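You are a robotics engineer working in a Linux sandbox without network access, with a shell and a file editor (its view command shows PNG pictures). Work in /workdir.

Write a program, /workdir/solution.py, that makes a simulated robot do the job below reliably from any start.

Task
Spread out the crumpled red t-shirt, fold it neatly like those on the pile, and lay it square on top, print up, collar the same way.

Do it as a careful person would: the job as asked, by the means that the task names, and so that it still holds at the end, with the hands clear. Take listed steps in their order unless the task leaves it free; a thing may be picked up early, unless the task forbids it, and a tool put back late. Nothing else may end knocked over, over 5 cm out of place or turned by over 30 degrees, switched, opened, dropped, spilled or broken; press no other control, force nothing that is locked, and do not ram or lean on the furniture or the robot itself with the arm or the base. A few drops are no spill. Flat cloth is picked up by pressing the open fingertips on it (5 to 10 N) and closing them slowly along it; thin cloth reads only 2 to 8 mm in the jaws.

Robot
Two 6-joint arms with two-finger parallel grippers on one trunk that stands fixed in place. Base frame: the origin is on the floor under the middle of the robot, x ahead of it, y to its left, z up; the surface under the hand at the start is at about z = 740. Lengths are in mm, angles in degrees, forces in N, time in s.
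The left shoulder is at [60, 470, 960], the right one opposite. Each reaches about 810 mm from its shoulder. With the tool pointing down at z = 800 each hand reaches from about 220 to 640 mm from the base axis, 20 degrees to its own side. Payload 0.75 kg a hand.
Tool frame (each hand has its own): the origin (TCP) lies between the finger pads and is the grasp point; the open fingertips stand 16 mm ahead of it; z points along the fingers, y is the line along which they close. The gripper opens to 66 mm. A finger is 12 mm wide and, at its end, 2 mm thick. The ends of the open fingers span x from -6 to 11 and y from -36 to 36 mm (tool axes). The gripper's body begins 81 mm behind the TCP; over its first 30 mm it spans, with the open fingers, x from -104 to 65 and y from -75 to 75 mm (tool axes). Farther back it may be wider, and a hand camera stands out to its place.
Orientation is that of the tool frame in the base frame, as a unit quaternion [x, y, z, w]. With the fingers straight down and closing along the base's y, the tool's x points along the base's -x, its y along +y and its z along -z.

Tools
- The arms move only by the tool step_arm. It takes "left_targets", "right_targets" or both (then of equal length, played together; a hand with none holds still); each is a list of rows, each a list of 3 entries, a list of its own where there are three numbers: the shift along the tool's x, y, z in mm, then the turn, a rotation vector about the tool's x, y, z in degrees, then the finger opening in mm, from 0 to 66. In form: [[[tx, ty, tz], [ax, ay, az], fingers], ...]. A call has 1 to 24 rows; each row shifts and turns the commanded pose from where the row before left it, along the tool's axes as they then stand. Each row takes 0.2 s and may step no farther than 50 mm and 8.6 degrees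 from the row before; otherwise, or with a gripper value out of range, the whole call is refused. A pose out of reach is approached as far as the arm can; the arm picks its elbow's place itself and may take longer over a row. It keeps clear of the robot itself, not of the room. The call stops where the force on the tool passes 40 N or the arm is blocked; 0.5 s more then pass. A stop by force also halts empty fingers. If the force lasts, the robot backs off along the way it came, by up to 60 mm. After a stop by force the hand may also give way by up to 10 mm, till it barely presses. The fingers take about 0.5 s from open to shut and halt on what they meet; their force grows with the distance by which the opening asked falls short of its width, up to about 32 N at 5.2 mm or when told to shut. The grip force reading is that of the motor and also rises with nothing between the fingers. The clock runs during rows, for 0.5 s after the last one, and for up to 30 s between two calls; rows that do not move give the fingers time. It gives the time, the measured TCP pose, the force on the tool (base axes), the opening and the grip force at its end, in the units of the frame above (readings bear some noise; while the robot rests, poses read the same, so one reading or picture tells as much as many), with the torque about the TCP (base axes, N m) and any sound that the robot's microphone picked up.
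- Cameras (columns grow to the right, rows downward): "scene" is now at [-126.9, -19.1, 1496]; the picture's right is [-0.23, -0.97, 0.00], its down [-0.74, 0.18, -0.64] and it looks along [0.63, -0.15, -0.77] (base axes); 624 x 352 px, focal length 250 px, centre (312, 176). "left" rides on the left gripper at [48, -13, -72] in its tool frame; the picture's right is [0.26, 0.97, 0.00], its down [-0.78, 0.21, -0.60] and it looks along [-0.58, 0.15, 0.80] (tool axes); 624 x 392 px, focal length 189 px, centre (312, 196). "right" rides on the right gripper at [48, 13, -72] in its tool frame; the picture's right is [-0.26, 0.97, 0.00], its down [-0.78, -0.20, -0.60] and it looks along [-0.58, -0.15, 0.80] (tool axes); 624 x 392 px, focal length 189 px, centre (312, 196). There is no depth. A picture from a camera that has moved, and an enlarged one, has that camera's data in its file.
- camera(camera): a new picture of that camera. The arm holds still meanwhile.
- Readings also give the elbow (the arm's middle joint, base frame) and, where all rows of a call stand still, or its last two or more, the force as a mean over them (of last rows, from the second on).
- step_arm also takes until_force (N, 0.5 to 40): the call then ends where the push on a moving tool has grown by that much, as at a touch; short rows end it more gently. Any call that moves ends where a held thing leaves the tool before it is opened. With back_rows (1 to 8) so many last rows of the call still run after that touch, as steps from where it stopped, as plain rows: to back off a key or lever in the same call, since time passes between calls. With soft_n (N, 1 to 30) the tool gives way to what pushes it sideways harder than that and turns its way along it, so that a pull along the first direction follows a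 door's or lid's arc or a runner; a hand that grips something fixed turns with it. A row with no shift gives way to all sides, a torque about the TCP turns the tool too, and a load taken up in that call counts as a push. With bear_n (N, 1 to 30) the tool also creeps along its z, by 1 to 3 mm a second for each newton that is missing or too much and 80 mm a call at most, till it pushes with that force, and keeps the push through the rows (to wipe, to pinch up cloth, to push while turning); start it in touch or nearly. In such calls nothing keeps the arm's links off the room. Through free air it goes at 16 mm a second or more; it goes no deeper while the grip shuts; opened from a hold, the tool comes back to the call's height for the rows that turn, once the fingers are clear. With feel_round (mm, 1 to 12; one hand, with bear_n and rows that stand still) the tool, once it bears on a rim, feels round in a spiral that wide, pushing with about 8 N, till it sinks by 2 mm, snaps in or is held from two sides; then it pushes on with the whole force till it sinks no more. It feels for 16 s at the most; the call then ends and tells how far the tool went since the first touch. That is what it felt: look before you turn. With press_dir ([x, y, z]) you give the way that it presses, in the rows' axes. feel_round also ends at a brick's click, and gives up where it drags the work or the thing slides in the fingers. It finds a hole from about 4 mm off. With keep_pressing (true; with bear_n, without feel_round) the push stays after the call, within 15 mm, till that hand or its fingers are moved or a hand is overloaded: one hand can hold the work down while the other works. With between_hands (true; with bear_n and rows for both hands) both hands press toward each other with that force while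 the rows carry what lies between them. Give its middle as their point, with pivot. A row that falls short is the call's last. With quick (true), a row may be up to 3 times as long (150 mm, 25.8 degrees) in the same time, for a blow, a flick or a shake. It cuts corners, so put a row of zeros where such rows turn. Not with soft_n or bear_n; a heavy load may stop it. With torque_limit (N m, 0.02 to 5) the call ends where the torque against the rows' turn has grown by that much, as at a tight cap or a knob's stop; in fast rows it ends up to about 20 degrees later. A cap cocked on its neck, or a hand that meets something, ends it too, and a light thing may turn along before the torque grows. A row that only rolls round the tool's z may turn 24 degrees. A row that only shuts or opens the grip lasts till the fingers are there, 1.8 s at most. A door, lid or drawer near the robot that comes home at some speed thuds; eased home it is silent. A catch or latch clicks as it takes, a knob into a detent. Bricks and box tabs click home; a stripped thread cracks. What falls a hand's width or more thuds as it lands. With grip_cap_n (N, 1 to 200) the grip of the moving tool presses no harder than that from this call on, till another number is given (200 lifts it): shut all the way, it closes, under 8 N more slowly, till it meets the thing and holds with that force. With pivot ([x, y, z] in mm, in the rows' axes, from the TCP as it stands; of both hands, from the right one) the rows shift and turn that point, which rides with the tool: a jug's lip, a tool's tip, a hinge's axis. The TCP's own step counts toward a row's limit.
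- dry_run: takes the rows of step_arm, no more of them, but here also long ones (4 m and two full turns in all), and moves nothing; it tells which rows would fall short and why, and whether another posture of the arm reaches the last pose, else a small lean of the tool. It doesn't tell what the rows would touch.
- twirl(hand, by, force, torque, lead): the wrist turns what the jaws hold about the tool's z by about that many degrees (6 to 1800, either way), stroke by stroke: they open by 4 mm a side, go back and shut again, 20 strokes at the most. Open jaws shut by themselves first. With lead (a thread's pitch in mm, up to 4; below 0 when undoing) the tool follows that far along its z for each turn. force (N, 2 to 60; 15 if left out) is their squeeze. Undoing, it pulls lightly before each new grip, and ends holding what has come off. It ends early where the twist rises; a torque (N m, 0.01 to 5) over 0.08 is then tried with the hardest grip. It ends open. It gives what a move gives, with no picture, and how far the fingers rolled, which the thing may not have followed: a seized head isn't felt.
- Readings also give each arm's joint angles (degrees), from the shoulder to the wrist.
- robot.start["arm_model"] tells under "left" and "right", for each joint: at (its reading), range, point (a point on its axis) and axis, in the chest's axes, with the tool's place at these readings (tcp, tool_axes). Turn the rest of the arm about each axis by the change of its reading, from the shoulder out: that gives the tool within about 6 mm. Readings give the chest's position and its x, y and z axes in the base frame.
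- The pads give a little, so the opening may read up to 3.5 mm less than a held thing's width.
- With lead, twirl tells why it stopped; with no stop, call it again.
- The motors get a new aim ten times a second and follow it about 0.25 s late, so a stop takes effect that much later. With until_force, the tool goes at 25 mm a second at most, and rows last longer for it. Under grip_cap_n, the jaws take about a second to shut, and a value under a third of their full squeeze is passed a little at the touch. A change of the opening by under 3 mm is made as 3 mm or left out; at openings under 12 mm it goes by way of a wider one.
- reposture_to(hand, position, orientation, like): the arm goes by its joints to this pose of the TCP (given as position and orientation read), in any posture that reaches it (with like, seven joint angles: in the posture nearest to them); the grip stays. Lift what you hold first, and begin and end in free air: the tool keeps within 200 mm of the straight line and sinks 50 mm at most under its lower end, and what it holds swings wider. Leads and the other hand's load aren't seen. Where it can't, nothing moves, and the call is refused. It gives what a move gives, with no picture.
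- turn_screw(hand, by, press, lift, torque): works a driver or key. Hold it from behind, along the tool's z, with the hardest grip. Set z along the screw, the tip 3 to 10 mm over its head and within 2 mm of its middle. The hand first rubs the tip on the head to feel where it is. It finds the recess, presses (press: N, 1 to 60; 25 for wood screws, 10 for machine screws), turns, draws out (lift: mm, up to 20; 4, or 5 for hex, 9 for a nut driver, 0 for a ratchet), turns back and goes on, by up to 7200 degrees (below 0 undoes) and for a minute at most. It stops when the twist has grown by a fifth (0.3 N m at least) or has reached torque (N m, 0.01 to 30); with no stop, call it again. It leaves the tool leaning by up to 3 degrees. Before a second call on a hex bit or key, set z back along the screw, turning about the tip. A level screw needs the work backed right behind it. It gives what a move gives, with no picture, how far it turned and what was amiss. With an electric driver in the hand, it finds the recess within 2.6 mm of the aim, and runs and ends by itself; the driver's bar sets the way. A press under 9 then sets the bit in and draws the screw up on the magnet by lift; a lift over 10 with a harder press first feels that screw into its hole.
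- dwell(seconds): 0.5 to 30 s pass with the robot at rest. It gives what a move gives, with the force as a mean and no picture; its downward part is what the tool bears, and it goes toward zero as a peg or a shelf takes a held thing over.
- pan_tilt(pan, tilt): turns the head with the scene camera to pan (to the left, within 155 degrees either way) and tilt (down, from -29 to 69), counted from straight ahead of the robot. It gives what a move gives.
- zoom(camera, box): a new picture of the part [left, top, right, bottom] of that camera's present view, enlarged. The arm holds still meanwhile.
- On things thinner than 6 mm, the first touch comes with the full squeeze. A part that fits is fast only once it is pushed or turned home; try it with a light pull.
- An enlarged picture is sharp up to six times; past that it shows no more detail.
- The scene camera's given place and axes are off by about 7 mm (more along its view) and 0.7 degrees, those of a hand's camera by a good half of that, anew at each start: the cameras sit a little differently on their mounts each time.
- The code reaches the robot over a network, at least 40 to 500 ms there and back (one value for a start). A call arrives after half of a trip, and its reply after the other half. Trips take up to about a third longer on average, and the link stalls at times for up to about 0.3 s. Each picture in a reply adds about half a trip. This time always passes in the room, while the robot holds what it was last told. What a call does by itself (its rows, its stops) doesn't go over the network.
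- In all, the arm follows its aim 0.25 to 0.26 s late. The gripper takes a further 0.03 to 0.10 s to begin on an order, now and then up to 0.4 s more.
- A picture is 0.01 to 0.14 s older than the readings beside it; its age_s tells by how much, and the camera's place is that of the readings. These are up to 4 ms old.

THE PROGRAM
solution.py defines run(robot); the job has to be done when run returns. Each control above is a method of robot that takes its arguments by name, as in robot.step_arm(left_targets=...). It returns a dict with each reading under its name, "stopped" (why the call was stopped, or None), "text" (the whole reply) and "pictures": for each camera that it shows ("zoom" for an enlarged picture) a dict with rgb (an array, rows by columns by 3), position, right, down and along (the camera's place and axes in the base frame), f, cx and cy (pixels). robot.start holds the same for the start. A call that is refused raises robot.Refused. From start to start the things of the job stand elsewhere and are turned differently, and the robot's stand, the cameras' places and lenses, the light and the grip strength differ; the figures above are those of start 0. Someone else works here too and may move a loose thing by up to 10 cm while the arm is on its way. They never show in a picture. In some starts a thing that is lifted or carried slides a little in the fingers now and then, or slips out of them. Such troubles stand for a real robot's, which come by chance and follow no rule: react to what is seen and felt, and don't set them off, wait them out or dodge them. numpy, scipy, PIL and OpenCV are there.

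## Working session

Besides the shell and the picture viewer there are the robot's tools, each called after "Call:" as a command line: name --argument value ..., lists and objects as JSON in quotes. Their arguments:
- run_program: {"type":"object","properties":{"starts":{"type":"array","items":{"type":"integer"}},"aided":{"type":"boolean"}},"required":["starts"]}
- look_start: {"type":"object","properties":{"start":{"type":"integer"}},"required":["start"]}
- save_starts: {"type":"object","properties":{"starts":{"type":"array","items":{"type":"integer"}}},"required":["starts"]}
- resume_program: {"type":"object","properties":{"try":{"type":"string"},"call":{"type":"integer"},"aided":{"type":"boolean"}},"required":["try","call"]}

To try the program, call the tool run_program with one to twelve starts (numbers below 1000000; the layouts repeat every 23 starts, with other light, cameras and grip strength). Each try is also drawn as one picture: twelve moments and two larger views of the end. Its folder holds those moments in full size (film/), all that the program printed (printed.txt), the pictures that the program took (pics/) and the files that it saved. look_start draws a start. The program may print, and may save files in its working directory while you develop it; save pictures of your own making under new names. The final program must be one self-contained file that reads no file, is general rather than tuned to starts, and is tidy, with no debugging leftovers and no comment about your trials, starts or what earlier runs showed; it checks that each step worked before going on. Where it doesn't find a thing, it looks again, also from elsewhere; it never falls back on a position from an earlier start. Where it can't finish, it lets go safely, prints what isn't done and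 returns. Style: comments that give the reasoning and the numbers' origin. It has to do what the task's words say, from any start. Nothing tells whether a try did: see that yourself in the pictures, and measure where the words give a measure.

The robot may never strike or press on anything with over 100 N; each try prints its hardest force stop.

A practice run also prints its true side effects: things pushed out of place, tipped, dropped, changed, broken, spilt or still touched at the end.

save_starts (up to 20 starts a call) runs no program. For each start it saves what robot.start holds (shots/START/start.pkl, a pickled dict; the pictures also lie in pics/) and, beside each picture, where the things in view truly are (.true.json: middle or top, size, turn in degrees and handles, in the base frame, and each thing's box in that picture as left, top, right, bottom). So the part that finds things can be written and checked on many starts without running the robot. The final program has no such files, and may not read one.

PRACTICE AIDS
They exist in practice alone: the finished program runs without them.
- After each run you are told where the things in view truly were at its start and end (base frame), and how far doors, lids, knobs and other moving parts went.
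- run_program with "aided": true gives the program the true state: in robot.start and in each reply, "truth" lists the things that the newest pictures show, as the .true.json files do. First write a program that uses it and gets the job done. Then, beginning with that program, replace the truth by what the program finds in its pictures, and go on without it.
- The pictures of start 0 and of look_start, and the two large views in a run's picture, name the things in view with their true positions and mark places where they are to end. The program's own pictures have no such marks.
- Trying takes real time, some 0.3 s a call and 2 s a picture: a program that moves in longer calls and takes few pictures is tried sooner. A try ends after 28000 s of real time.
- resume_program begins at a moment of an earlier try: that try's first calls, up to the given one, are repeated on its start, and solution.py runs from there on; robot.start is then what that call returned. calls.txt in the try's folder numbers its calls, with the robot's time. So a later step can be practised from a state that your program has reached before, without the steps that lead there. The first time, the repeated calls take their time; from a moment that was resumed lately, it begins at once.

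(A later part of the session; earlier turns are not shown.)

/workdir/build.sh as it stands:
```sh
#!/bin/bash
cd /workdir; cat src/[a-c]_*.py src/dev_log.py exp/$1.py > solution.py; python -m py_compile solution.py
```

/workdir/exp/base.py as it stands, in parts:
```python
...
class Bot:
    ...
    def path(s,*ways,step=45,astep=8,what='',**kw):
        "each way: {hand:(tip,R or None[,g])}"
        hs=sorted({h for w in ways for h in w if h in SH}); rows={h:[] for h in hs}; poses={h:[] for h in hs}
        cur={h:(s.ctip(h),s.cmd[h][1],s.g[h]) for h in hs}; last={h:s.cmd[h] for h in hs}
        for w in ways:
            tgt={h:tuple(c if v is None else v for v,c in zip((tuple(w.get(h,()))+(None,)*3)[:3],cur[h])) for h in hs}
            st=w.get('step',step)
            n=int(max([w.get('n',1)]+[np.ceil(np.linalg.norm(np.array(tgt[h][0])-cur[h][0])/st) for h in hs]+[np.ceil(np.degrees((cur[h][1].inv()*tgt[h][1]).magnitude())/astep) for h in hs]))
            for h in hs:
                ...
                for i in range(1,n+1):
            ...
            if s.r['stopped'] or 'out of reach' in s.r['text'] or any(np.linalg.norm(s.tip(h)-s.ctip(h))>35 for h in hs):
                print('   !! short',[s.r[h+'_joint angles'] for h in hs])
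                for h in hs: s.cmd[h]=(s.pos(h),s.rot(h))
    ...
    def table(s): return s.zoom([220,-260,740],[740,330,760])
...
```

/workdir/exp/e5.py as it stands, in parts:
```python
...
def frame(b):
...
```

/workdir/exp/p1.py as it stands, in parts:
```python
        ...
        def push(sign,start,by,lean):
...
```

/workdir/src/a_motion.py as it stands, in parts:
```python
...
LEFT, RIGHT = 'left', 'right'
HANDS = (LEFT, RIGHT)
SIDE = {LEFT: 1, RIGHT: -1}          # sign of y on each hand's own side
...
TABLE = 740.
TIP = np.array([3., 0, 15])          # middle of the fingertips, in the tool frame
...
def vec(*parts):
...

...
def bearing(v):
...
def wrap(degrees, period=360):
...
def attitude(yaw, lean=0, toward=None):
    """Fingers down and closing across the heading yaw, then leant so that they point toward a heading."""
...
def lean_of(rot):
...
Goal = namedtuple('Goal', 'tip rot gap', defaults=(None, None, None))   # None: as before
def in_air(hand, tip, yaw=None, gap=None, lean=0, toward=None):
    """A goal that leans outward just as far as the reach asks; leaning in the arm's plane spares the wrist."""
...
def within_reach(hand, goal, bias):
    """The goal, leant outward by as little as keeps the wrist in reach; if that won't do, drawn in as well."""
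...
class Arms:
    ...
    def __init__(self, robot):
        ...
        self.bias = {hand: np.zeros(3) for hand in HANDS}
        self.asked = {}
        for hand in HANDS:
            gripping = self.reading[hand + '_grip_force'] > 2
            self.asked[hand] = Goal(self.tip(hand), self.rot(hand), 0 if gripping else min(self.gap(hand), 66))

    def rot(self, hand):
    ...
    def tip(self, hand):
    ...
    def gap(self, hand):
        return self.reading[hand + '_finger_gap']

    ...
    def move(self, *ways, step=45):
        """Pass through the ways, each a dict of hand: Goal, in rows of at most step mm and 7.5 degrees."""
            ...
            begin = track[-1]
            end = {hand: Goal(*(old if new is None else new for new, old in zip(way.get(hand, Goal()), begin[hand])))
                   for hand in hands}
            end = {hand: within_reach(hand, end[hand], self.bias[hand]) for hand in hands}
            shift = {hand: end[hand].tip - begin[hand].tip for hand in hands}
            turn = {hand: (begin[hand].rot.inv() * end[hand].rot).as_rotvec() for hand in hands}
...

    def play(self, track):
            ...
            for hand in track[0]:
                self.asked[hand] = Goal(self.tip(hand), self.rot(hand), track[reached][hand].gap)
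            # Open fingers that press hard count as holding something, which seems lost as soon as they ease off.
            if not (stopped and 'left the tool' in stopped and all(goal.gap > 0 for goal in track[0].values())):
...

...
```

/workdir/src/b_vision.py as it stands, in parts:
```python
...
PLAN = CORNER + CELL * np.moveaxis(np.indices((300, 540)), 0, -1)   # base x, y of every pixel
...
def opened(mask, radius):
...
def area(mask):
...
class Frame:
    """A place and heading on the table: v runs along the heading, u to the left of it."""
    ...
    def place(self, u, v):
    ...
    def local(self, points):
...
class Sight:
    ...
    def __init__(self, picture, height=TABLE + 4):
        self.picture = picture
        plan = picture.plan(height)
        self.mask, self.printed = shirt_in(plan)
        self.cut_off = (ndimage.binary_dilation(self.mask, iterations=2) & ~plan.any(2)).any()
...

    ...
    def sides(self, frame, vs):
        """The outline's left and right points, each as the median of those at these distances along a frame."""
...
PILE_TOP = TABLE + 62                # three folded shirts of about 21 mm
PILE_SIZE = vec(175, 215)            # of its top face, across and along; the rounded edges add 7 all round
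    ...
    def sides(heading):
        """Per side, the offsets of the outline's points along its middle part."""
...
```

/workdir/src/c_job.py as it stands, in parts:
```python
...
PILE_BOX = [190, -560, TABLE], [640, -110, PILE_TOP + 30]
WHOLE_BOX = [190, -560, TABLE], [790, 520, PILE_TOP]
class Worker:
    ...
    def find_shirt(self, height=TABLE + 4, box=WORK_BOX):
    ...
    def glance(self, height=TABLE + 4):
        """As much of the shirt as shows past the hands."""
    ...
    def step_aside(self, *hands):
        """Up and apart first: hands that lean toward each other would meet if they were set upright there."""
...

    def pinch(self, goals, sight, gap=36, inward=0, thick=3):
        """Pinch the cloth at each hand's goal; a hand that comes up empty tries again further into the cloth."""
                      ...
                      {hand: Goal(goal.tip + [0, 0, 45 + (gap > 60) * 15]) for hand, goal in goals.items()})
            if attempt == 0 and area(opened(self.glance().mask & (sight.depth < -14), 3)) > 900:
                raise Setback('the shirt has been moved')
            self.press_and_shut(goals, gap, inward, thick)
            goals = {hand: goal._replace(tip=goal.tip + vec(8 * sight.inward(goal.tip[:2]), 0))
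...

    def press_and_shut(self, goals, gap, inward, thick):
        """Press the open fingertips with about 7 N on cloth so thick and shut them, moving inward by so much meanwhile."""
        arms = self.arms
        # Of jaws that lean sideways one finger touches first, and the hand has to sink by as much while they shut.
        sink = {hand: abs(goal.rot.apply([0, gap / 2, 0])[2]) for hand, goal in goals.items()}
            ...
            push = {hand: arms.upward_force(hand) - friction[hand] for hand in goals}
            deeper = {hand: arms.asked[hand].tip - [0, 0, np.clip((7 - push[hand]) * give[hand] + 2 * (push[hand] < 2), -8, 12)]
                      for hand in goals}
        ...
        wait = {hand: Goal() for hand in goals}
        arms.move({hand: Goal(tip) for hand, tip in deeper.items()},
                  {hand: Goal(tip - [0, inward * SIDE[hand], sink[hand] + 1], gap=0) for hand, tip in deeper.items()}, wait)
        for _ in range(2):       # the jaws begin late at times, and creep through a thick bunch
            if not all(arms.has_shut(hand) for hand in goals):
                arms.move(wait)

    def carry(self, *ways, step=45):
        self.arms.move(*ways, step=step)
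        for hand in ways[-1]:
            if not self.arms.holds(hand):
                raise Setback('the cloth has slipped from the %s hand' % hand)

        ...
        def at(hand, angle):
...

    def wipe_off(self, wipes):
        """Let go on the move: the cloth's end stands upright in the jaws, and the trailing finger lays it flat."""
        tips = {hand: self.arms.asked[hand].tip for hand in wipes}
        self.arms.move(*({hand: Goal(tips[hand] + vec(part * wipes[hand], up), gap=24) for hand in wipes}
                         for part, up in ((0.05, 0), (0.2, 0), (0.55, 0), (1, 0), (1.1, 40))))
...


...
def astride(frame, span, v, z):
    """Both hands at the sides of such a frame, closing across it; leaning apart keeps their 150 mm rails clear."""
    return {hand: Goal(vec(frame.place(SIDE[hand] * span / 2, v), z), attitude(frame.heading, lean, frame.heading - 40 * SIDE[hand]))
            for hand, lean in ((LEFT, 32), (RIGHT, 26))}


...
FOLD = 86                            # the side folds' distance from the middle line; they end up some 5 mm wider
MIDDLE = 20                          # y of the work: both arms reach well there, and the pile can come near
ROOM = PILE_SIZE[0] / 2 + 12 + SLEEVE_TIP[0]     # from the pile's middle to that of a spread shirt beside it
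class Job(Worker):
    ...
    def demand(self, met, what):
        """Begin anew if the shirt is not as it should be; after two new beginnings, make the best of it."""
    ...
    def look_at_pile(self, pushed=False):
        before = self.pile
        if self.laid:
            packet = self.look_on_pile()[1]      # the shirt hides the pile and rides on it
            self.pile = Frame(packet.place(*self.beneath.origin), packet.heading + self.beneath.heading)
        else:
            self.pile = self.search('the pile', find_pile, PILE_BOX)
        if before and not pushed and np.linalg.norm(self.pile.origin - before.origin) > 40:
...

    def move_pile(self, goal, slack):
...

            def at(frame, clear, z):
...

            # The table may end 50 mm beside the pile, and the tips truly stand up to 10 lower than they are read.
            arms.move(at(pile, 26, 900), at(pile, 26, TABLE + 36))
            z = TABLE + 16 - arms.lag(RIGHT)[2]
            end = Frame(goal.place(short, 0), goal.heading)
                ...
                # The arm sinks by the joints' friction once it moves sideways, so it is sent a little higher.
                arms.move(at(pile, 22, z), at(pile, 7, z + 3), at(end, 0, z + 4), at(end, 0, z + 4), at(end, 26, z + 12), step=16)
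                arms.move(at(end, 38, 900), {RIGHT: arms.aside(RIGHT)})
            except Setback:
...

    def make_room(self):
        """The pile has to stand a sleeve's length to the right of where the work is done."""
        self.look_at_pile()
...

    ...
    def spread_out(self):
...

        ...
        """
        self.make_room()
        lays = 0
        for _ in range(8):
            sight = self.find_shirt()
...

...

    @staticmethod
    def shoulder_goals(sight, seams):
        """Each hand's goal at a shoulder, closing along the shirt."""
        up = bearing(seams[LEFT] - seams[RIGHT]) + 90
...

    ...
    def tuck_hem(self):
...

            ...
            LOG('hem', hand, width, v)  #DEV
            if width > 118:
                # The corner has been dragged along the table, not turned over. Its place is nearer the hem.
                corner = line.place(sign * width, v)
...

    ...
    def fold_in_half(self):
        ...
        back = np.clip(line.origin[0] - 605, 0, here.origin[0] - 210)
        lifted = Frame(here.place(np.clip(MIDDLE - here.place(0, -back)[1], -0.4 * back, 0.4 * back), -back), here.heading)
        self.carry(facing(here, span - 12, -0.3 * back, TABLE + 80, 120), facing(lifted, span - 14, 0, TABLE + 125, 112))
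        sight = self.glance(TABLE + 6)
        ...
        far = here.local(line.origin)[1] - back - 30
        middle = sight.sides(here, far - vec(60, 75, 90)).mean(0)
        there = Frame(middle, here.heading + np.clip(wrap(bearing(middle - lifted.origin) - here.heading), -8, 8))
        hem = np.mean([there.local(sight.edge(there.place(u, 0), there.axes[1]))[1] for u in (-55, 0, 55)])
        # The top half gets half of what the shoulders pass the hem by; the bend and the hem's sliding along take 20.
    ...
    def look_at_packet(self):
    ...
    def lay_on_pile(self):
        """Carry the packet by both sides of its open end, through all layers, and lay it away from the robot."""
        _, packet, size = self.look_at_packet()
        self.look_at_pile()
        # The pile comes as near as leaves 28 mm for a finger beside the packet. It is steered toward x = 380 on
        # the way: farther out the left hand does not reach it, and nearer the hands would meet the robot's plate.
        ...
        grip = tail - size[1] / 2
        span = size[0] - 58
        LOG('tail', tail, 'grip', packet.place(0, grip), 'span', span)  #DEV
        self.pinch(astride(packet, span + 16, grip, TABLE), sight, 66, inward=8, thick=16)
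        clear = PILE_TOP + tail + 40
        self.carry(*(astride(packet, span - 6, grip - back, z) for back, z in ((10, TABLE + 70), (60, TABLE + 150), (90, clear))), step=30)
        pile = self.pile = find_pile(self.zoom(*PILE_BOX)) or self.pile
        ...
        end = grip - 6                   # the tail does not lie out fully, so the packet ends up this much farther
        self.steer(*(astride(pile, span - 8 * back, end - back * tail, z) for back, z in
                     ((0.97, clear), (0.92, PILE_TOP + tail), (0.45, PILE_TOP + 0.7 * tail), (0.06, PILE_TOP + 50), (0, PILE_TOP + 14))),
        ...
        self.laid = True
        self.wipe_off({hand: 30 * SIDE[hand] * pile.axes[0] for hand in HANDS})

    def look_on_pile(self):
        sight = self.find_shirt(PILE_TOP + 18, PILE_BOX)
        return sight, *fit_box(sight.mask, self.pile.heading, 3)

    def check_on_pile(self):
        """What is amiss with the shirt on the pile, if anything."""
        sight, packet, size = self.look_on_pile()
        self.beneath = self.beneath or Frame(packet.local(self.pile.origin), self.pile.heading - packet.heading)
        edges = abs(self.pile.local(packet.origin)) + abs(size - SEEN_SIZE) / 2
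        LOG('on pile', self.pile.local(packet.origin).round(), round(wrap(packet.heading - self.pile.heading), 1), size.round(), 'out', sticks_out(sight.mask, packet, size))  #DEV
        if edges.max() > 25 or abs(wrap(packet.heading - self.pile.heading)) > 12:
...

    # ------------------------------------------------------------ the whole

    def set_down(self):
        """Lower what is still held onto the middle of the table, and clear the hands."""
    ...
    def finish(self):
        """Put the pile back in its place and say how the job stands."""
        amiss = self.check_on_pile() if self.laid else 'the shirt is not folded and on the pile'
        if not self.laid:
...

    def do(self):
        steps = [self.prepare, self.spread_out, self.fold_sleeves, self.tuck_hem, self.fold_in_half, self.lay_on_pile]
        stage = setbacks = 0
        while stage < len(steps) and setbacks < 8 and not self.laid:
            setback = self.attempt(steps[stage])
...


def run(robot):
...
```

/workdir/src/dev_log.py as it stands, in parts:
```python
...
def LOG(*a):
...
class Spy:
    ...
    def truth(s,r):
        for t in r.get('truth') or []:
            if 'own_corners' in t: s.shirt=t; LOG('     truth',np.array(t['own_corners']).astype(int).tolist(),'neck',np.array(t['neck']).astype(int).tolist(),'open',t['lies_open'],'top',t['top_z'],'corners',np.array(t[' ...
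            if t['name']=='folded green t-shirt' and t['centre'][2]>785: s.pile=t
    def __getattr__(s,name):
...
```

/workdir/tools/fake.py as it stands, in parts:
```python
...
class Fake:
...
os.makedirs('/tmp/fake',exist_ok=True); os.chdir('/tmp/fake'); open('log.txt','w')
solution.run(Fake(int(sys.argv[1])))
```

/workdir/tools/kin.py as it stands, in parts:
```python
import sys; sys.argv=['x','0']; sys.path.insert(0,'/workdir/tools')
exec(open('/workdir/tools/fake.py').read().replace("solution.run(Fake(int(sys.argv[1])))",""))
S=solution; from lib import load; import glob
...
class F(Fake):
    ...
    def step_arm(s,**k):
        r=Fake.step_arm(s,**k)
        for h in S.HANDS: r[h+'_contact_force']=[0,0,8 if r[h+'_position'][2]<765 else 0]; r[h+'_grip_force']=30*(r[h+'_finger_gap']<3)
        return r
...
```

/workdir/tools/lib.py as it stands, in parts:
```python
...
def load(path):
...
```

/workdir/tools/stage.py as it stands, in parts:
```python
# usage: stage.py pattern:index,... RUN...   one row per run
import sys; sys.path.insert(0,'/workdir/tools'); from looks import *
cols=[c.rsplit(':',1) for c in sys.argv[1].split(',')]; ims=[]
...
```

```bash
cd /workdir && cp src/c_job.py exp/c_job_044.py && cp src/a_motion.py exp/a_motion_044.py && python - <<'E'
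def sub(p,pairs):
    s=open(p).read()
    for a,b in pairs:
        assert s.count(a)==1,(s.count(a),a)
        s=s.replace(a,b)
    open(p,'w').write(s)

sub('src/a_motion.py',[
("""        self.asked = {}
        for hand in HANDS:
            gripping = self.reading[hand + '_grip_force'] > 2
            self.asked[hand] = Goal(self.tip(hand), self.rot(hand), 0 if gripping else min(self.gap(hand), 66))
""","""        self.asked = {}                  # the goals as they were sent
        self.wished = {}                 # the attitudes before any lean was added for reach
        for hand in HANDS:
            self.take_as_asked(hand, 0 if self.reading[hand + '_grip_force'] > 2 else min(self.gap(hand), 66))

    def take_as_asked(self, hand, gap):
        self.asked[hand], self.wished[hand] = Goal(self.tip(hand), self.rot(hand), gap), self.rot(hand)
"""),
("""            end = {hand: Goal(*(old if new is None else new for new, old in zip(way.get(hand, Goal()), begin[hand])))
                   for hand in hands}
            end = {hand: within_reach(hand, end[hand], self.bias[hand]) for hand in hands}
""","""            end = {}
            for hand in hands:
                # A lean added for reach is not kept: on the way back it would take the wrist through its dead point.
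                before = begin[hand]._replace(rot=self.wished[hand])
                goal = Goal(*(old if new is None else new for new, old in zip(way.get(hand, Goal()), before)))
                end[hand], self.wished[hand] = within_reach(hand, goal, self.bias[hand]), goal.rot
"""),
("""                self.asked[hand] = Goal(self.tip(hand), self.rot(hand), track[reached][hand].gap)
""","""                self.take_as_asked(hand, track[reached][hand].gap)
"""),
("""    @staticmethod
    def aside(hand):
""","""    def unwind(self, hand):
        \"\"\"Go aside joint by joint, which frees a wrist that has come to its stop.\"\"\"
        goal = self.aside(hand)
        self.reading = self.robot.reposture_to(hand=hand, position=(goal.tip - goal.rot.apply(TIP)).tolist(),
                                               orientation=goal.rot.as_quat().tolist(), like=[0, -10, 0, 110, 0, 80, 0])
        self.take_as_asked(hand, self.asked[hand].gap)

    @staticmethod
    def aside(hand):
"""),
])

sub('src/b_vision.py',[
("""        self.picture = picture
        plan = picture.plan(height)
""","""        self.picture, self.height = picture, height
        plan = picture.plan(height)
"""),
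])

sub('src/c_job.py',[
("    def pinch(self, goals, sight, gap=36, inward=0, thick=3):","    def pinch(self, goals, sight, gap=36, thick=3, sweep=0):"),
("area(opened(self.glance().mask & (sight.depth < -14), 3))","area(opened(self.glance(sight.height).mask & (sight.depth < -14), 3))"),
("self.press_and_shut(goals, gap, inward, thick)","self.press_and_shut(goals, gap, thick, sweep)"),
('''    def press_and_shut(self, goals, gap, inward, thick):
        """Press the open fingertips with about 7 N on cloth so thick and shut them, moving inward by so much meanwhile."""
        arms = self.arms
''','''    def press_and_shut(self, goals, gap, thick, sweep):
        """Press the open fingertips on cloth so thick and shut them, sweeping by so much toward the other hand."""
        arms, force = self.arms, 10 if sweep else 7
'''),
("np.clip((7 - push[hand])","np.clip((force - push[hand])"),
("""        arms.move({hand: Goal(tip) for hand, tip in deeper.items()},
                  {hand: Goal(tip - [0, inward * SIDE[hand], sink[hand] + 1], gap=0) for hand, tip in deeper.items()}, wait)
""","""        # A sweep keeps the outer finger on the table till it is under the lowest layer; the arm leads, as it follows late.
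        stages = [(0, 0, gap)] + [(0.6, 0.25, gap), (1, 0.55, 0.75 * gap), (1, 0.85, 0.5 * gap)] * (sweep > 0) + [(1, 1.1, 0)]
        arms.move(*({hand: Goal(tip - [0, swept * sweep * SIDE[hand], sunk * (sink[hand] + 1)], gap=opening) for hand, tip in deeper.items()}
                    for swept, sunk, opening in stages), wait)
"""),
("    def wipe_off(self, wipes):","    def wipe_off(self, wipes, gap=24):"),
("vec(part * wipes[hand], up), gap=24)","vec(part * wipes[hand], up), gap=gap)"),
('''    """Both hands at the sides of such a frame, closing across it; leaning apart keeps their 150 mm rails clear."""
    return {hand: Goal(vec(frame.place(SIDE[hand] * span / 2, v), z), attitude(frame.heading, lean, frame.heading - 40 * SIDE[hand]))
            for hand, lean in ((LEFT, 32), (RIGHT, 26))}
''','''    """Both hands at the sides of such a frame, closing across it.

    Leaning apart keeps their 150 mm rails clear and the outer fingers low. Any more, the right rail would meet the pile.
    """
    return {hand: Goal(vec(frame.place(SIDE[hand] * span / 2, v), z), attitude(frame.heading, lean, frame.heading + toward))
            for hand, lean, toward in ((LEFT, 35, -55), (RIGHT, 24, 66))}
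'''),
# pile push
("""            arms.move(at(pile, 26, 900), at(pile, 26, TABLE + 36))
""","""            arms.move(at(pile, 45, 900), at(pile, 45, TABLE + 60), at(pile, 26, TABLE + 36))
"""),
("""at(end, 26, z + 12), step=16)
                arms.move(at(end, 38, 900), {RIGHT: arms.aside(RIGHT)})""","""at(end, 26, z + 12), step=16)
                arms.move(at(end, 45, z + 36), at(end, 50, 900), {RIGHT: arms.aside(RIGHT)})"""),
# tuck
("""            if width > 118:
                # The corner has been dragged along the table, not turned over. Its place is nearer the hem.""",
"""            if width > 112 and width + v > 168:
                # The corner has been dragged up along the table, not turned over. Its place is nearer the hem."""),
# half fold
("""        lifted = Frame(here.place(np.clip(MIDDLE - here.place(0, -back)[1], -0.4 * back, 0.4 * back), -back), here.heading)
""","""        lifted = Frame(here.place(0, -back), here.heading)
"""),
("""        middle = sight.sides(here, far - vec(60, 75, 90)).mean(0)
        there = Frame(middle, here.heading + np.clip(wrap(bearing(middle - lifted.origin) - here.heading), -8, 8))
""","""        there = Frame(sight.sides(here, far - vec(60, 75, 90)).mean(0), here.heading)
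"""),
# transfer
("""        _, packet, size = self.look_at_packet()
        self.look_at_pile()
""","""        if self.laid:
            return
        _, packet, size = self.look_at_packet()
        self.look_at_pile()
"""),
("        span = size[0] - 58\n","        span = size[0] - 76\n"),
("self.pinch(astride(packet, span + 16, grip, TABLE), sight, 66, inward=8, thick=16)","self.pinch(astride(packet, span + 34, grip, TABLE), sight, 66, thick=10, sweep=14)"),
("astride(packet, span - 6, grip - back, z)","astride(packet, span - 8, grip - back, z)"),
("astride(pile, span - 8 * back, end - back * tail, z)","astride(pile, span - 6 * back, end - back * tail, z)"),
("self.wipe_off({hand: 30 * SIDE[hand] * pile.axes[0] for hand in HANDS})","self.wipe_off({hand: 40 * SIDE[hand] * pile.axes[0] for hand in HANDS}, 38)"),
("self.find_shirt(PILE_TOP + 18, PILE_BOX)","self.find_shirt(PILE_TOP + 12, PILE_BOX)"),
("""        self.make_room()
        lays = 0
""","""        self.take_off_pile()
        self.make_room()
        lays = 0
"""),
("""    def make_room(self):
""",'''    def take_off_pile(self):
        """If the shirt has come to lie on the pile, lift it straight off and put it on the table."""
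        if self.pile is self.home and not self.laid:
            return
        sight = self.find_shirt(PILE_TOP + 12, WHOLE_BOX)
        above = PLAN[(sight.depth > 14) & (abs(self.pile.local(PLAN)) < PILE_SIZE / 2 - 15).all(2)]
        if len(above):
            point = above[np.argmax(self.pile.local(above) @ [-1, 1])]
            self.pinch({RIGHT: Goal(vec(point, PILE_TOP), attitude(0))}, sight, thick=12)
            self.carry({RIGHT: in_air(RIGHT, vec(self.pile.origin, PILE_TOP + 470))})
        self.laid, self.beneath = False, None
        if len(above):
            self.set_down()

    def make_room(self):
'''),
('''    def check_on_pile(self):
        """What is amiss with the shirt on the pile, if anything."""
''','''    def amiss_on_pile(self):
        """What is wrong with the shirt on the pile by the task's measures, if anything."""
'''),
("""    # ------------------------------------------------------------ the whole
""","""    def check_on_pile(self):
        amiss = self.amiss_on_pile()
        self.demand(amiss is None, amiss)

    # ------------------------------------------------------------ the whole
"""),
("amiss = self.check_on_pile() if self.laid","amiss = self.amiss_on_pile() if self.laid"),
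("""            for _ in range(2):
                with suppress(Setback, self.robot.Refused):
                    self.set_down()
                    break
            return setback
""","""            for _ in range(2):
                with suppress(Setback, self.robot.Refused):
                    self.set_down()
                    return setback
            for hand in HANDS:
                with suppress(self.robot.Refused):
                    self.arms.unwind(hand)
            return setback
"""),
("self.fold_in_half, self.lay_on_pile]","self.fold_in_half, self.lay_on_pile,\n                 self.check_on_pile]"),
(" and setbacks < 8 and not self.laid:"," and setbacks < 10:"),
])
sub('src/dev_log.py',[
("'top',t['top_z'],'corners'","'top',t['top_z'],'centre',t['centre'],'corners'"),
("and t['centre'][2]>785: s.pile=t","and t['centre'][2]>785 and t['centre']!=s.__dict__.get('pile'): s.pile=t['centre']; LOG('     green',t['centre'],t['yaw'])"),
("""gap {r[h+'_finger_gap']}/{r[h+'_grip_force']:.0f}\"""","""gap {r[h+'_finger_gap']}/{r[h+'_grip_force']:.0f} w{np.round(r[h+'_joint angles'][4:]).astype(int).tolist()}\""""),
])
E
python - <<'E'
import pickle
s=pickle.load(open('/workdir/shots/0/start.pkl','rb')); print(s.keys()); print(s['arm_model']['right'])
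E
```

```text
dict_keys(['stopped', 'text', 'clock', 'left_position', 'left_orientation', 'left_contact_force', 'left_wrist_torque', 'left_finger_gap', 'left_grip_force', 'left_joint angles', 'left_elbow', 'right_position', 'right_orientation', 'right_contact_force', 'right_wrist_torque', 'right_finger_gap', 'right_grip_force', 'right_joint angles', 'right_elbow', 'chest position', 'chest axes', 'head pan, tilt', 'pictures', 'arm_model'])
{'at': [51.62, 15.3, 0.0, 75.65, -0.02, 89.81, 51.53], 'range': [[-175.0, 175.0], [-104.0, 70.0], [0.0, 0.0], [2.0, 178.0], [-175.0, 175.0], [-105.0, 126.0], [-175.0, 175.0]], 'point': [[60.0, -470.0, -48.0], [60.0, -470.0, 0.0], [60.0, -470.0, 0.0], [144.8, -362.9, 273.7], [269.0, -206.2, 270.3], [331.0, -127.8, 268.7], [330.2, -128.9, 163.9]], 'axis': [[0.0, 0.0, 1.0], [-0.7839, 0.6208, 0.0], [0.0, 0.0, 0.0], [-0.7839, 0.6208, 0.0], [0.6208, 0.7838, -0.0166], [-0.7839, 0.6208, -0.0004], [-0.0079, -0.0107, -0.9999]], 'slides': [False, False, False, False, False, False, False], 'tcp': [329.5, -129.9, 69.0], 'tool_axes': [[-1.0, -0.0007, 0.0072], [-0.0008, 0.9999, -0.0107], [-0.0072, -0.0107, -0.9999]]}
```

```bash
cd /workdir && python - <<'E'
p='src/c_job.py'; s=open(p).read()
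s=s.replace("""        if self.pile is self.home and not self.laid:
            return
        sight = self.find_shirt(PILE_TOP + 12, WHOLE_BOX)""","""        sight = self.find_shirt(PILE_TOP + 12, WHOLE_BOX)""").replace("thick=10, sweep=14","thick=6, sweep=14")
open(p,'w').write(s)
E
cat > tools/ik.py <<'E'
import numpy as np
from scipy.spatial.transform import Rotation as Rot
class IK:
    def __init__(s,m): s.m=m; s.q=np.array(m['at'],float); s.J=[0,1,3,4,5,6]
    def fk(s,q):
        R=np.eye(3); t=np.zeros(3); ax=[]
        for j in s.J:
            a=np.array(s.m['axis'][j]); p=np.array(s.m['point'][j]); ax.append((R@a,R@p+t))
            r=Rot.from_rotvec(a*np.radians(q[j]-s.m['at'][j])).as_matrix(); t=R@(p-r@p)+t; R=R@r
        return R@np.array(s.m['tcp'])+t+[0,0,960],R@np.array(s.m['tool_axes']).T,ax
    def go(s,p,rot):
        for i in range(200):
            P,R,ax=s.fk(s.q); e=np.r_[(p-P)/200,Rot.from_matrix(rot.as_matrix()@R.T).as_rotvec()]
            if np.linalg.norm(e)<2e-3: break
            Jm=np.array([np.r_[np.cross(a,P-[0,0,960]-o)/200,a] for a,o in ax]).T
            d=Jm.T@np.linalg.solve(Jm@Jm.T+1e-4*np.eye(6),e); d*=min(1,0.1/abs(d).max()); s.q[s.J]+=np.degrees(d)
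        return s.q.copy()
E
cat > tools/kin2.py <<'E'
# T phase for several piles: wrist joints along the way
import sys; sys.argv=['x','0']; sys.path.insert(0,'/workdir/tools')
exec(open('/workdir/tools/fake.py').read().replace("solution.run(Fake(int(sys.argv[1])))",""))
S=solution; from ik import IK; S.LOG=lambda *a:0
class F(Fake):
    def __init__(s): Fake.__init__(s,0); s.ik={h:IK(s.start['arm_model'][h]) for h in S.HANDS}; s.log=[]
    def step_arm(s,**k):
        who=sys._getframe(3).f_code.co_name; Q={h:[] for h in S.HANDS}; c=s.r['clock']
        for i in range(max(len(v) for v in k.values())):
            r=Fake.step_arm(s,**{n:v[i:i+1] for n,v in k.items()})
            for h in S.HANDS: Q[h].append(s.ik[h].go(np.array(r[h+'_position']),Rot.from_quat(r[h+'_orientation'])))
        for h in S.HANDS: r[h+'_contact_force']=[0,0,10 if r[h+'_position'][2]<775 else 0]; r[h+'_grip_force']=30*(r[h+'_finger_gap']<3)
        s.log.append(who.ljust(15)+' | '.join('%s tip %s lean %2d roll %4d..%4d pitch %3d..%3d last %4d..%4d'%(h[0],(np.array(r[h+'_position'])+Rot.from_quat(r[h+'_orientation']).apply(S.TIP)).round().astype(int),S.lean_of(Rot.from_quat(r[h+'_orientation'])),*[f(np.array(Q[h])[:,j]) for j in(4,5,6) for f in(min,max)]) for h in S.HANDS))
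        return r
for px,py,pk in ((470,-340,(485,0,3)),(320,-360,(520,20,-5)),(420,-380,(500,30,8))):
    f=F(); j=S.Job(f); j.near=236; j.middle=20; j.restarts=2; j.step_aside(); print(f.ik['left'].q.round(),f.ik['right'].q.round()); f.log=[]
    j.pile=j.home=S.Frame([px-7,py],0); sight=type('G',(),dict(mask=np.zeros((300,540),bool),depth=np.zeros((300,540)),height=750))()
    j.look_at_packet=lambda:(sight,S.Frame(pk[:2],pk[2]),np.array([184.,210])); j.look_at_pile=lambda **k:j.pile; j.glance=lambda *a:sight; j.zoom=lambda *a:None; S.find_pile=lambda p:None
    def mp(goal,slack): j.pile=goal; print('pile',goal.origin.round(),goal.heading)
    j.move_pile=mp; j.lay_on_pile(); print('\n'.join(f.log))
E
./build.sh full; python tools/kin2.py
```

```text
[ -0. -20.   0. 123.   0.  77.  -0.] [ -0. -20.   0. 123.   0.  77.  -0.]
pile [ 433. -250.] 18.50666666666666
pinch          l tip [529  73 800] lean 34 roll    2..  21 pitch  24.. 71 last    5..  26 | r tip [537 -68 800] lean 23 roll    2..  17 pitch  50.. 72 last    5..  25
press_and_shut l tip [529  73 758] lean 34 roll   23..  26 pitch  19.. 21 last   17..  20 | r tip [537 -68 755] lean 23 roll   17..  18 pitch  45.. 47 last   21..  22
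press_and_shut l tip [529  59 740] lean 34 roll   23..  26 pitch  18.. 19 last   17..  21 | r tip [537 -54 740] lean 23 roll   17..  18 pitch  45.. 46 last   21..  23
carry          l tip [440  48 995] lean 34 roll    4..  21 pitch  20.. 44 last   23..  47 | r tip [446 -52 995] lean 23 roll   11..  17 pitch  47.. 67 last   24..  37
carry          l tip [ 316 -235  995] lean 61 roll  -39..   2 pitch  31.. 41 last   53.. 119 | r tip [ 348 -332  995] lean 24 roll   12..  24 pitch  61.. 70 last  -15..  33
carry          l tip [ 323 -233  955] lean 58 roll  -39.. -37 pitch  39.. 40 last  117.. 118 | r tip [ 355 -330  955] lean 24 roll   25..  25 pitch  63.. 66 last  -18.. -17
carry          l tip [ 391 -208  909] lean 55 roll  -36.. -33 pitch  37.. 38 last  108.. 115 | r tip [ 424 -308  909] lean 24 roll   26..  27 pitch  57.. 60 last  -20.. -19
carry          l tip [ 447 -188  852] lean 57 roll  -39.. -35 pitch  26.. 33 last  110.. 112 | r tip [ 481 -291  852] lean 24 roll   28..  28 pitch  52.. 55 last  -22.. -21
carry          l tip [ 456 -185  816] lean 65 roll  -79.. -55 pitch  16.. 20 last  129.. 154 | r tip [ 490 -288  816] lean 24 roll   29..  30 pitch  49.. 50 last  -25.. -24
wipe_off       l tip [ 442 -144  856] lean 40 roll  -59.. -19 pitch  18.. 48 last   89.. 134 | r tip [ 504 -329  856] lean 24 roll   28..  30 pitch  49.. 57 last  -29.. -25
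step_aside     l tip [300 470 980] lean  0 roll  -19..   3 pitch  43.. 77 last    0..  89 | r tip [ 300 -470  980] lean  0 roll    0..  28 pitch  57.. 77 last  -30..   0
[ -0. -20.   0. 123.   0.  77.  -0.] [ -0. -20.   0. 123.   0.  77.  -0.]
pile [ 343. -221.] -12.0
pinch          l tip [574  87 800] lean 34 roll    2..  28 pitch  35.. 72 last    3..  11 | r tip [562 -55 800] lean 24 roll    1..  12 pitch  53.. 73 last    5..  36
press_and_shut l tip [574  87 757] lean 34 roll   30..  32 pitch  31.. 33 last    2..   4 | r tip [562 -55 754] lean 24 roll   12..  13 pitch  48.. 50 last   34..  34
press_and_shut l tip [574  73 739] lean 34 roll   30..  32 pitch  30.. 31 last    2..   4 | r tip [562 -41 739] lean 24 roll   12..  13 pitch  48.. 50 last   34..  36
carry          l tip [483  73 995] lean 34 roll   16..  29 pitch  31.. 49 last    6..  26 | r tip [474 -26 995] lean 24 roll    7..  11 pitch  51.. 71 last   36..  48
carry          l tip [ 249 -149  995] lean 35 roll   -4..  14 pitch  47.. 56 last   29..  63 | r tip [ 228 -249  995] lean 23 roll    1..   6 pitch  52.. 66 last   48..  62
carry          l tip [ 257 -150  955] lean 35 roll   -4..  -4 pitch  49.. 52 last   63..  63 | r tip [ 235 -251  955] lean 23 roll    1..   2 pitch  46.. 50 last   59..  61
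carry          l tip [ 327 -164  909] lean 35 roll   -3..   0 pitch  49.. 50 last   54..  60 | r tip [ 305 -267  909] lean 23 roll    6..  13 pitch  35.. 42 last   36..  51
carry          l tip [ 386 -175  852] lean 38 roll    1..   4 pitch  44.. 48 last   48..  52 | r tip [ 363 -280  852] lean 23 roll   17..  26 pitch  26.. 32 last   15..  29
carry          l tip [ 395 -177  816] lean 40 roll    4..   5 pitch  37.. 41 last   46..  47 | r tip [ 372 -282  816] lean 23 roll   30..  35 pitch  20.. 23 last    4..  10
wipe_off       l tip [ 404 -134  856] lean 35 roll    4..   7 pitch  40.. 46 last   43..  46 | r tip [ 363 -326  856] lean 23 roll   30..  40 pitch  20.. 29 last   -7..   3
step_aside     l tip [300 470 980] lean  0 roll    0..  11 pitch  39.. 77 last    0..  43 | r tip [ 300 -470  980] lean  0 roll    0..  30 pitch  29.. 77 last   -4..   3
[ -0. -20.   0. 123.   0.  77.  -0.] [ -0. -20.   0. 123.   0.  77.  -0.]
pile [ 390. -215.] 7.840000000000003
pinch          l tip [538 107 800] lean 35 roll    2..  20 pitch  21.. 72 last    4..  29 | r tip [557 -34 800] lean 24 roll    1..  16 pitch  56.. 73 last    5..  25
press_and_shut l tip [538 107 758] lean 35 roll   22..  26 pitch  16.. 18 last   19..  22 | r tip [557 -34 754] lean 25 roll   17..  18 pitch  53.. 58 last   20..  21
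press_and_shut l tip [538  93 740] lean 35 roll   23..  26 pitch  15.. 16 last   19..  23 | r tip [557 -20 739] lean 29 roll   18..  20 pitch  46.. 53 last   17..  20
carry          l tip [451  74 995] lean 35 roll    2..  20 pitch  17.. 43 last   26..  51 | r tip [465 -25 995] lean 24 roll   12..  18 pitch  51.. 74 last   20..  34
carry          l tip [ 278 -179  995] lean 40 roll  -19..   0 pitch  43.. 60 last   56..  88 | r tip [ 292 -280  995] lean 23 roll   13..  19 pitch  58.. 69 last   11..  32
carry          l tip [ 285 -178  955] lean 36 roll  -18.. -18 pitch  61.. 62 last   87..  88 | r tip [ 299 -279  955] lean 23 roll   20..  21 pitch  53.. 57 last    7..   9
carry          l tip [ 356 -167  909] lean 36 roll  -17.. -14 pitch  55.. 59 last   80..  85 | r tip [ 371 -271  909] lean 23 roll   23..  26 pitch  46.. 50 last   -2..   3
carry          l tip [ 415 -157  852] lean 38 roll  -14.. -12 pitch  46.. 52 last   76..  79 | r tip [ 430 -264  852] lean 23 roll   27..  30 pitch  41.. 44 last   -9..  -5
carry          l tip [ 425 -156  816] lean 38 roll  -12.. -12 pitch  43.. 44 last   76..  76 | r tip [ 439 -263  816] lean 23 roll   31..  33 pitch  36.. 38 last  -14.. -11
wipe_off       l tip [ 419 -112  856] lean 35 roll  -12.. -11 pitch  39.. 45 last   74..  76 | r tip [ 445 -306  856] lean 23 roll   30..  34 pitch  36.. 44 last  -20.. -14
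step_aside     l tip [300 470 980] lean  0 roll  -11..   4 pitch  36.. 77 last    0..  74 | r tip [ 300 -470  980] lean  0 roll    0..  30 pitch  44.. 77 last  -21..   0
```

```bash
cd /workdir && sed -i 's/like=\[0, -10, 0, 110, 0, 80, 0\]/like=[0, -20, 0, 123, 0, 77, 0]/' src/a_motion.py && sed -i 's/^MIDDLE = 20 /MIDDLE = 38 /' src/c_job.py && sed -i "s/r\[h+'_grip_force'\]=30\*(r\[h+'_finger_gap'\]<3)/r[h+'_grip_force']=30*(r[h+'_finger_gap']<3)/; s/8 if r\[h+'_position'\]\[2\]<765/10 if r[h+'_position'][2]<775/" tools/kin.py && ./build.sh full && python tools/kin.py | grep -v "zoom\|widths" | cut -c1-150 | sed 's/ w\[[^]]*\]//g; s/real=0 step_arm//; s/F\[[^]]*\]//g' | tail -48; sed -n '/def take_off_pile/,/def make_room/p' src/c_job.py
```

```text
52 t=81.3  carry<turn_over | l [584, 47, 754]  gap 2.3/30
53 t=83.0  wipe_off<tuck_hem | l [587, 16, 794]  gap 24.0/0
54 t=86.7  step_aside<wipe_off | l [300, 470, 980]  gap 40.0/0
strip [636.   2.] -175.7 length 417.0 top 93.0 all 159.0
hem right 130.03499205401314 36.15115142470599
56 t=90.4  pinch<tuck_hem | r [603, -116, 785]  gap 30.0/0
58 t=91.5  press_and_shut<pinch | r [603, -116, 740]  gap 30.0/0
59 t=92.8  press_and_shut<pinch | r [603, -116, 742]  gap 2.3/30
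60 t=94.7  carry<turn_over | r [598, -54, 754]  gap 2.3/30
61 t=96.4  wipe_off<tuck_hem | r [598, -54, 794]  gap 24.0/0
62 t=100.3  step_aside<wipe_off | r [300, -470, 980]  gap 40.0/0
strip [636.   2.] -175.7 length 417.0 top 93.0 all 159.0
strip [649.  64.] -175.7 length 411.0 top 101.0 all 103.0
demand the sides are not folded in neatly True
65 t=105.0  pinch<fold_in_half | l [271, 111, 785]  gap 35.0/0 | r [266, -42, 785]  gap 35.0/0 w[0, 90
67 t=106.1  press_and_shut<pinch | l [271, 111, 754]  gap 35.0/0 | r [266, -42, 754]  gap 35.0/0 w[0
68 t=107.4  press_and_shut<pinch | l [271, 111, 753]  gap 2.3/30 | r [266, -42, 753]  gap 2.3/30 w[0
69 t=108.9  carry<fold_in_half | l [220, 100, 865]  gap 2.3/30 | r [230, -38, 865]  gap 2.3/30 w[0, 90
length back 43.828481368212124 hem [653.2582967   51.39926761] end [664.22749551  52.22187166] heading 4.288707355261579 4.288707355261579
71 t=110.4  carry<steer | l [330, 103, 858]  gap 2.3/30 | r [341, -47, 858]  gap 2.3/30
72 t=112.1  carry<steer | l [489, 114, 866]  gap 2.3/30 | r [500, -35, 866]  gap 2.3/30
73 t=113.6  carry<steer | l [593, 122, 862]  gap 2.3/30 | r [604, -28, 862]  gap 2.3/30
74 t=114.7  carry<steer | l [625, 125, 825]  gap 2.3/30 | r [636, -25, 825]  gap 2.3/30
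75 t=115.8  carry<steer | l [646, 126, 790]  gap 2.3/30 | r [657, -24, 790]  gap 2.3/30
76 t=116.9  carry<steer | l [659, 127, 761]  gap 2.3/30 | r [638, -23, 761]  gap 2.3/30
77 t=118.8  wipe_off<fold_in_half | l [700, 137, 801]  gap 24.0/0 | r [677, -28, 801]  gap 24.0/0 w[0,
78 t=122.7  step_aside<wipe_off | l [300, 470, 980]  gap 40.0/0 | r [300, -470, 980]  gap 40.0/0 w[0, 
packet [572.  41.] 6.3 [180. 218.] out 3.943382593947561 print 3688.0
demand the packet is not neat True
pile at [ 349. -222.] 12
packet [572.  41.] 6.3 [180. 218.] out 3.943382593947561 print 3688.0
demand the packet is not neat True
tail 144.59173420133743 grip [606.9012632   45.28288587] span 103.59850271811834
82 t=126.2  pinch<lay_on_pile | l [599, 114, 800]  gap 66.0/0 | r [614, -23, 800]  gap 66.0/0 w[0, 90,
84 t=127.3  press_and_shut<pinch | l [599, 114, 757]  gap 66.0/0 | r [614, -23, 753]  gap 66.0/0 w[0
85 t=129.2  press_and_shut<pinch | l [599, 100, 739]  gap 2.3/30 | r [611, -12, 738]  gap 2.3/30 w[0
86 t=132.1  carry<lay_on_pile | l [512, 83, 987]  gap 2.3/30 | r [523, -12, 987]  gap 2.3/30 w[0, 90, 
pile at [ 349. -222.] 12
88 t=135.6  carry<steer | l [231, -196, 987]  gap 2.3/30 | r [251, -292, 987]  gap 2.3/30
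89 t=136.7  carry<steer | l [238, -195, 947]  gap 2.3/30 | r [258, -291, 947]  gap 2.3/30
90 t=138.0  carry<steer | l [304, -179, 903]  gap 2.3/30 | r [325, -278, 903]  gap 2.3/30
91 t=139.3  carry<steer | l [359, -167, 852]  gap 2.3/30 | r [380, -268, 852]  gap 2.3/30
92 t=140.4  carry<steer | l [368, -165, 816]  gap 2.3/30 | r [389, -266, 816]  gap 2.3/30
at [array([52., 29., 14.]), array([-52.,  29.,  14.])] end 29.387601302006146
93 t=142.1  wipe_off<lay_on_pile | l [359, -122, 856]  gap 38.0/0 | r [398, -309, 856]  gap 38.0/0 w[0
94 t=146.0  step_aside<wipe_off | l [300, 470, 980]  gap 40.0/0 | r [300, -470, 980]  gap 40.0/0 w[0, 
on pile [ 4. 15.] 4.5 [193. 208.] out 4.75538724655928

    def take_off_pile(self):
        """If the shirt has come to lie on the pile, lift it straight off and put it on the table."""
        sight = self.find_shirt(PILE_TOP + 12, WHOLE_BOX)
        above = PLAN[(sight.depth > 14) & (abs(self.pile.local(PLAN)) < PILE_SIZE / 2 - 15).all(2)]
        if len(above):
            point = above[np.argmax(self.pile.local(above) @ [-1, 1])]
            self.pinch({RIGHT: Goal(vec(point, PILE_TOP), attitude(0))}, sight, thick=12)
            self.carry({RIGHT: in_air(RIGHT, vec(self.pile.origin, PILE_TOP + 470))})
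        self.laid, self.beneath = False, None
        if len(above):
            self.set_down()

    def make_room(self):
```

```bash
cd /workdir && sed -i 's/width + v > 168/width + v > 158/' src/c_job.py && ./build.sh full
```

```text
(no output)
```

Call:
run_program --starts '[14,13]' --aided true

```text
start 14: the program ran to its end; ended at 284 s after 180 calls; force stops 0; side effects: none; picture: runs/045_start14/film.png
truly, at the start (base frame, mm): small red t-shirt middle [451.0, 114.0, 753.0], its own corners (two of the hem, then the upper outer ends) [[477.0, 252.0, 757.0], [376.0, 98.0, 741.0], [623.0, 167.0, 744.0], [485.0, 79.0, 756.0]], the middle of its top edge [482.0, 90.0, 750.0], 34% lying open; folded green t-shirt middle [470.0, -331.0, 792.0], turned -90.0 degrees; folded cream t-shirt middle [478.0, -325.0, 771.0], turned -89.0 degrees; folded green t-shirt middle [470.0, -333.0, 750.0], turned -91.0 degrees
truly, at the end (base frame, mm): small red t-shirt middle [477.0, 53.0, 756.0], its own corners (two of the hem, then the upper outer ends) [[502.0, 120.0, 750.0], [505.0, -51.0, 742.0], [509.0, 81.0, 745.0], [518.0, -8.0, 751.0]], the middle of its top edge [582.0, 32.0, 742.0], 24% lying open; folded green t-shirt middle [470.0, -331.0, 792.0], turned -89.0 degrees; folded green t-shirt middle [470.0, -333.0, 750.0], turned -91.0 degrees; folded cream t-shirt middle [478.0, -325.0, 771.0], turned -89.0 degrees
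fold_sleeves: a move ended early: out of reach
fold_sleeves: the shirt does not lie flat
tuck_hem: the fingers get no hold of the cloth
tuck_hem: a move ended early: stopped in row 5 (left hand): the held thing left the tool; the commanded pose is now the measured one
dev time limit

start 13: the program ran to its end; ended at 280 s after 179 calls; force stops 9, the hardest at 40 N; side effects: tee pile was pushed out of place; picture: runs/045_start13/film.png
truly, at the start (base frame, mm): small red t-shirt middle [337.0, 105.0, 753.0], its own corners (two of the hem, then the upper outer ends) [[380.0, 239.0, 757.0], [261.0, 98.0, 741.0], [514.0, 137.0, 744.0], [367.0, 66.0, 756.0]], the middle of its top edge [365.0, 78.0, 750.0], 34% lying open; folded green t-shirt middle [370.0, -331.0, 792.0], turned -90.0 degrees; folded cream t-shirt middle [378.0, -325.0, 771.0], turned -89.0 degrees; low laundry basket middle [640.0, 520.0, 777.0], turned -87.0 degrees; folded green t-shirt middle [370.0, -333.0, 750.0], turned -91.0 degrees
truly, at the end (base frame, mm): small red t-shirt middle [510.0, 30.0, 753.0], its own corners (two of the hem, then the upper outer ends) [[551.0, 115.0, 757.0], [583.0, -21.0, 749.0], [517.0, 29.0, 745.0], [558.0, -6.0, 754.0]], the middle of its top edge [625.0, 57.0, 742.0], 29% lying open; folded green t-shirt middle [359.0, -214.0, 792.0], turned -84.0 degrees; folded cream t-shirt middle [366.0, -203.0, 771.0], turned -83.0 degrees; folded green t-shirt middle [363.0, -212.0, 750.0], turned -86.0 degrees; low laundry basket middle [640.0, 520.0, 777.0], turned -87.0 degrees
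lay_on_pile: a move ended early: stopped in row 3 (right hand): the force on the tool passed its limit at 40 N (the readings are from after the stop); the commanded pose is now the measured one
lay_on_pile: a move ended early: stopped in row 4 (right hand): the force on the tool passed its limit at 40 N (the readings are from after the stop); the commanded pose is now the measured one
lay_on_pile: a move ended early: stopped in row 3 (right hand): the force on the tool passed its limit at 40 N (the readings are from after the stop); the commanded pose is now the measured one
lay_on_pile: a move ended early: stopped in row 3 (right hand): the force on the tool passed its limit at 40 N (the readings are from after the stop); the commanded pose is now the measured one
lay_on_pile: a move ended early: stopped in row 3 (right hand): the force on the tool passed its limit at 40 N (the readings are from after the stop); the commanded pose is now the measured one
lay_on_pile: a move ended early: stopped in row 4 (right hand): the force on the tool passed its limit at 40 N (the readings are from after the stop); the commanded pose is now the measured one
lay_on_pile: a move ended early: stopped in row 4 (right hand): the force on the tool passed its limit at 40 N (the readings are from after the stop); the commanded pose is now the measured one
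lay_on_pile: a move ended early: stopped in row 4 (right hand): the force on the tool passed its limit at 40 N (the readings are from after the stop); the commanded pose is now the measured one
lay_on_pile: a move ended early: stopped in row 4 (left hand): the force on the tool passed its limit at 40 N (the readings are from after the stop); the commanded pose is now the measured one
dev time limit
```

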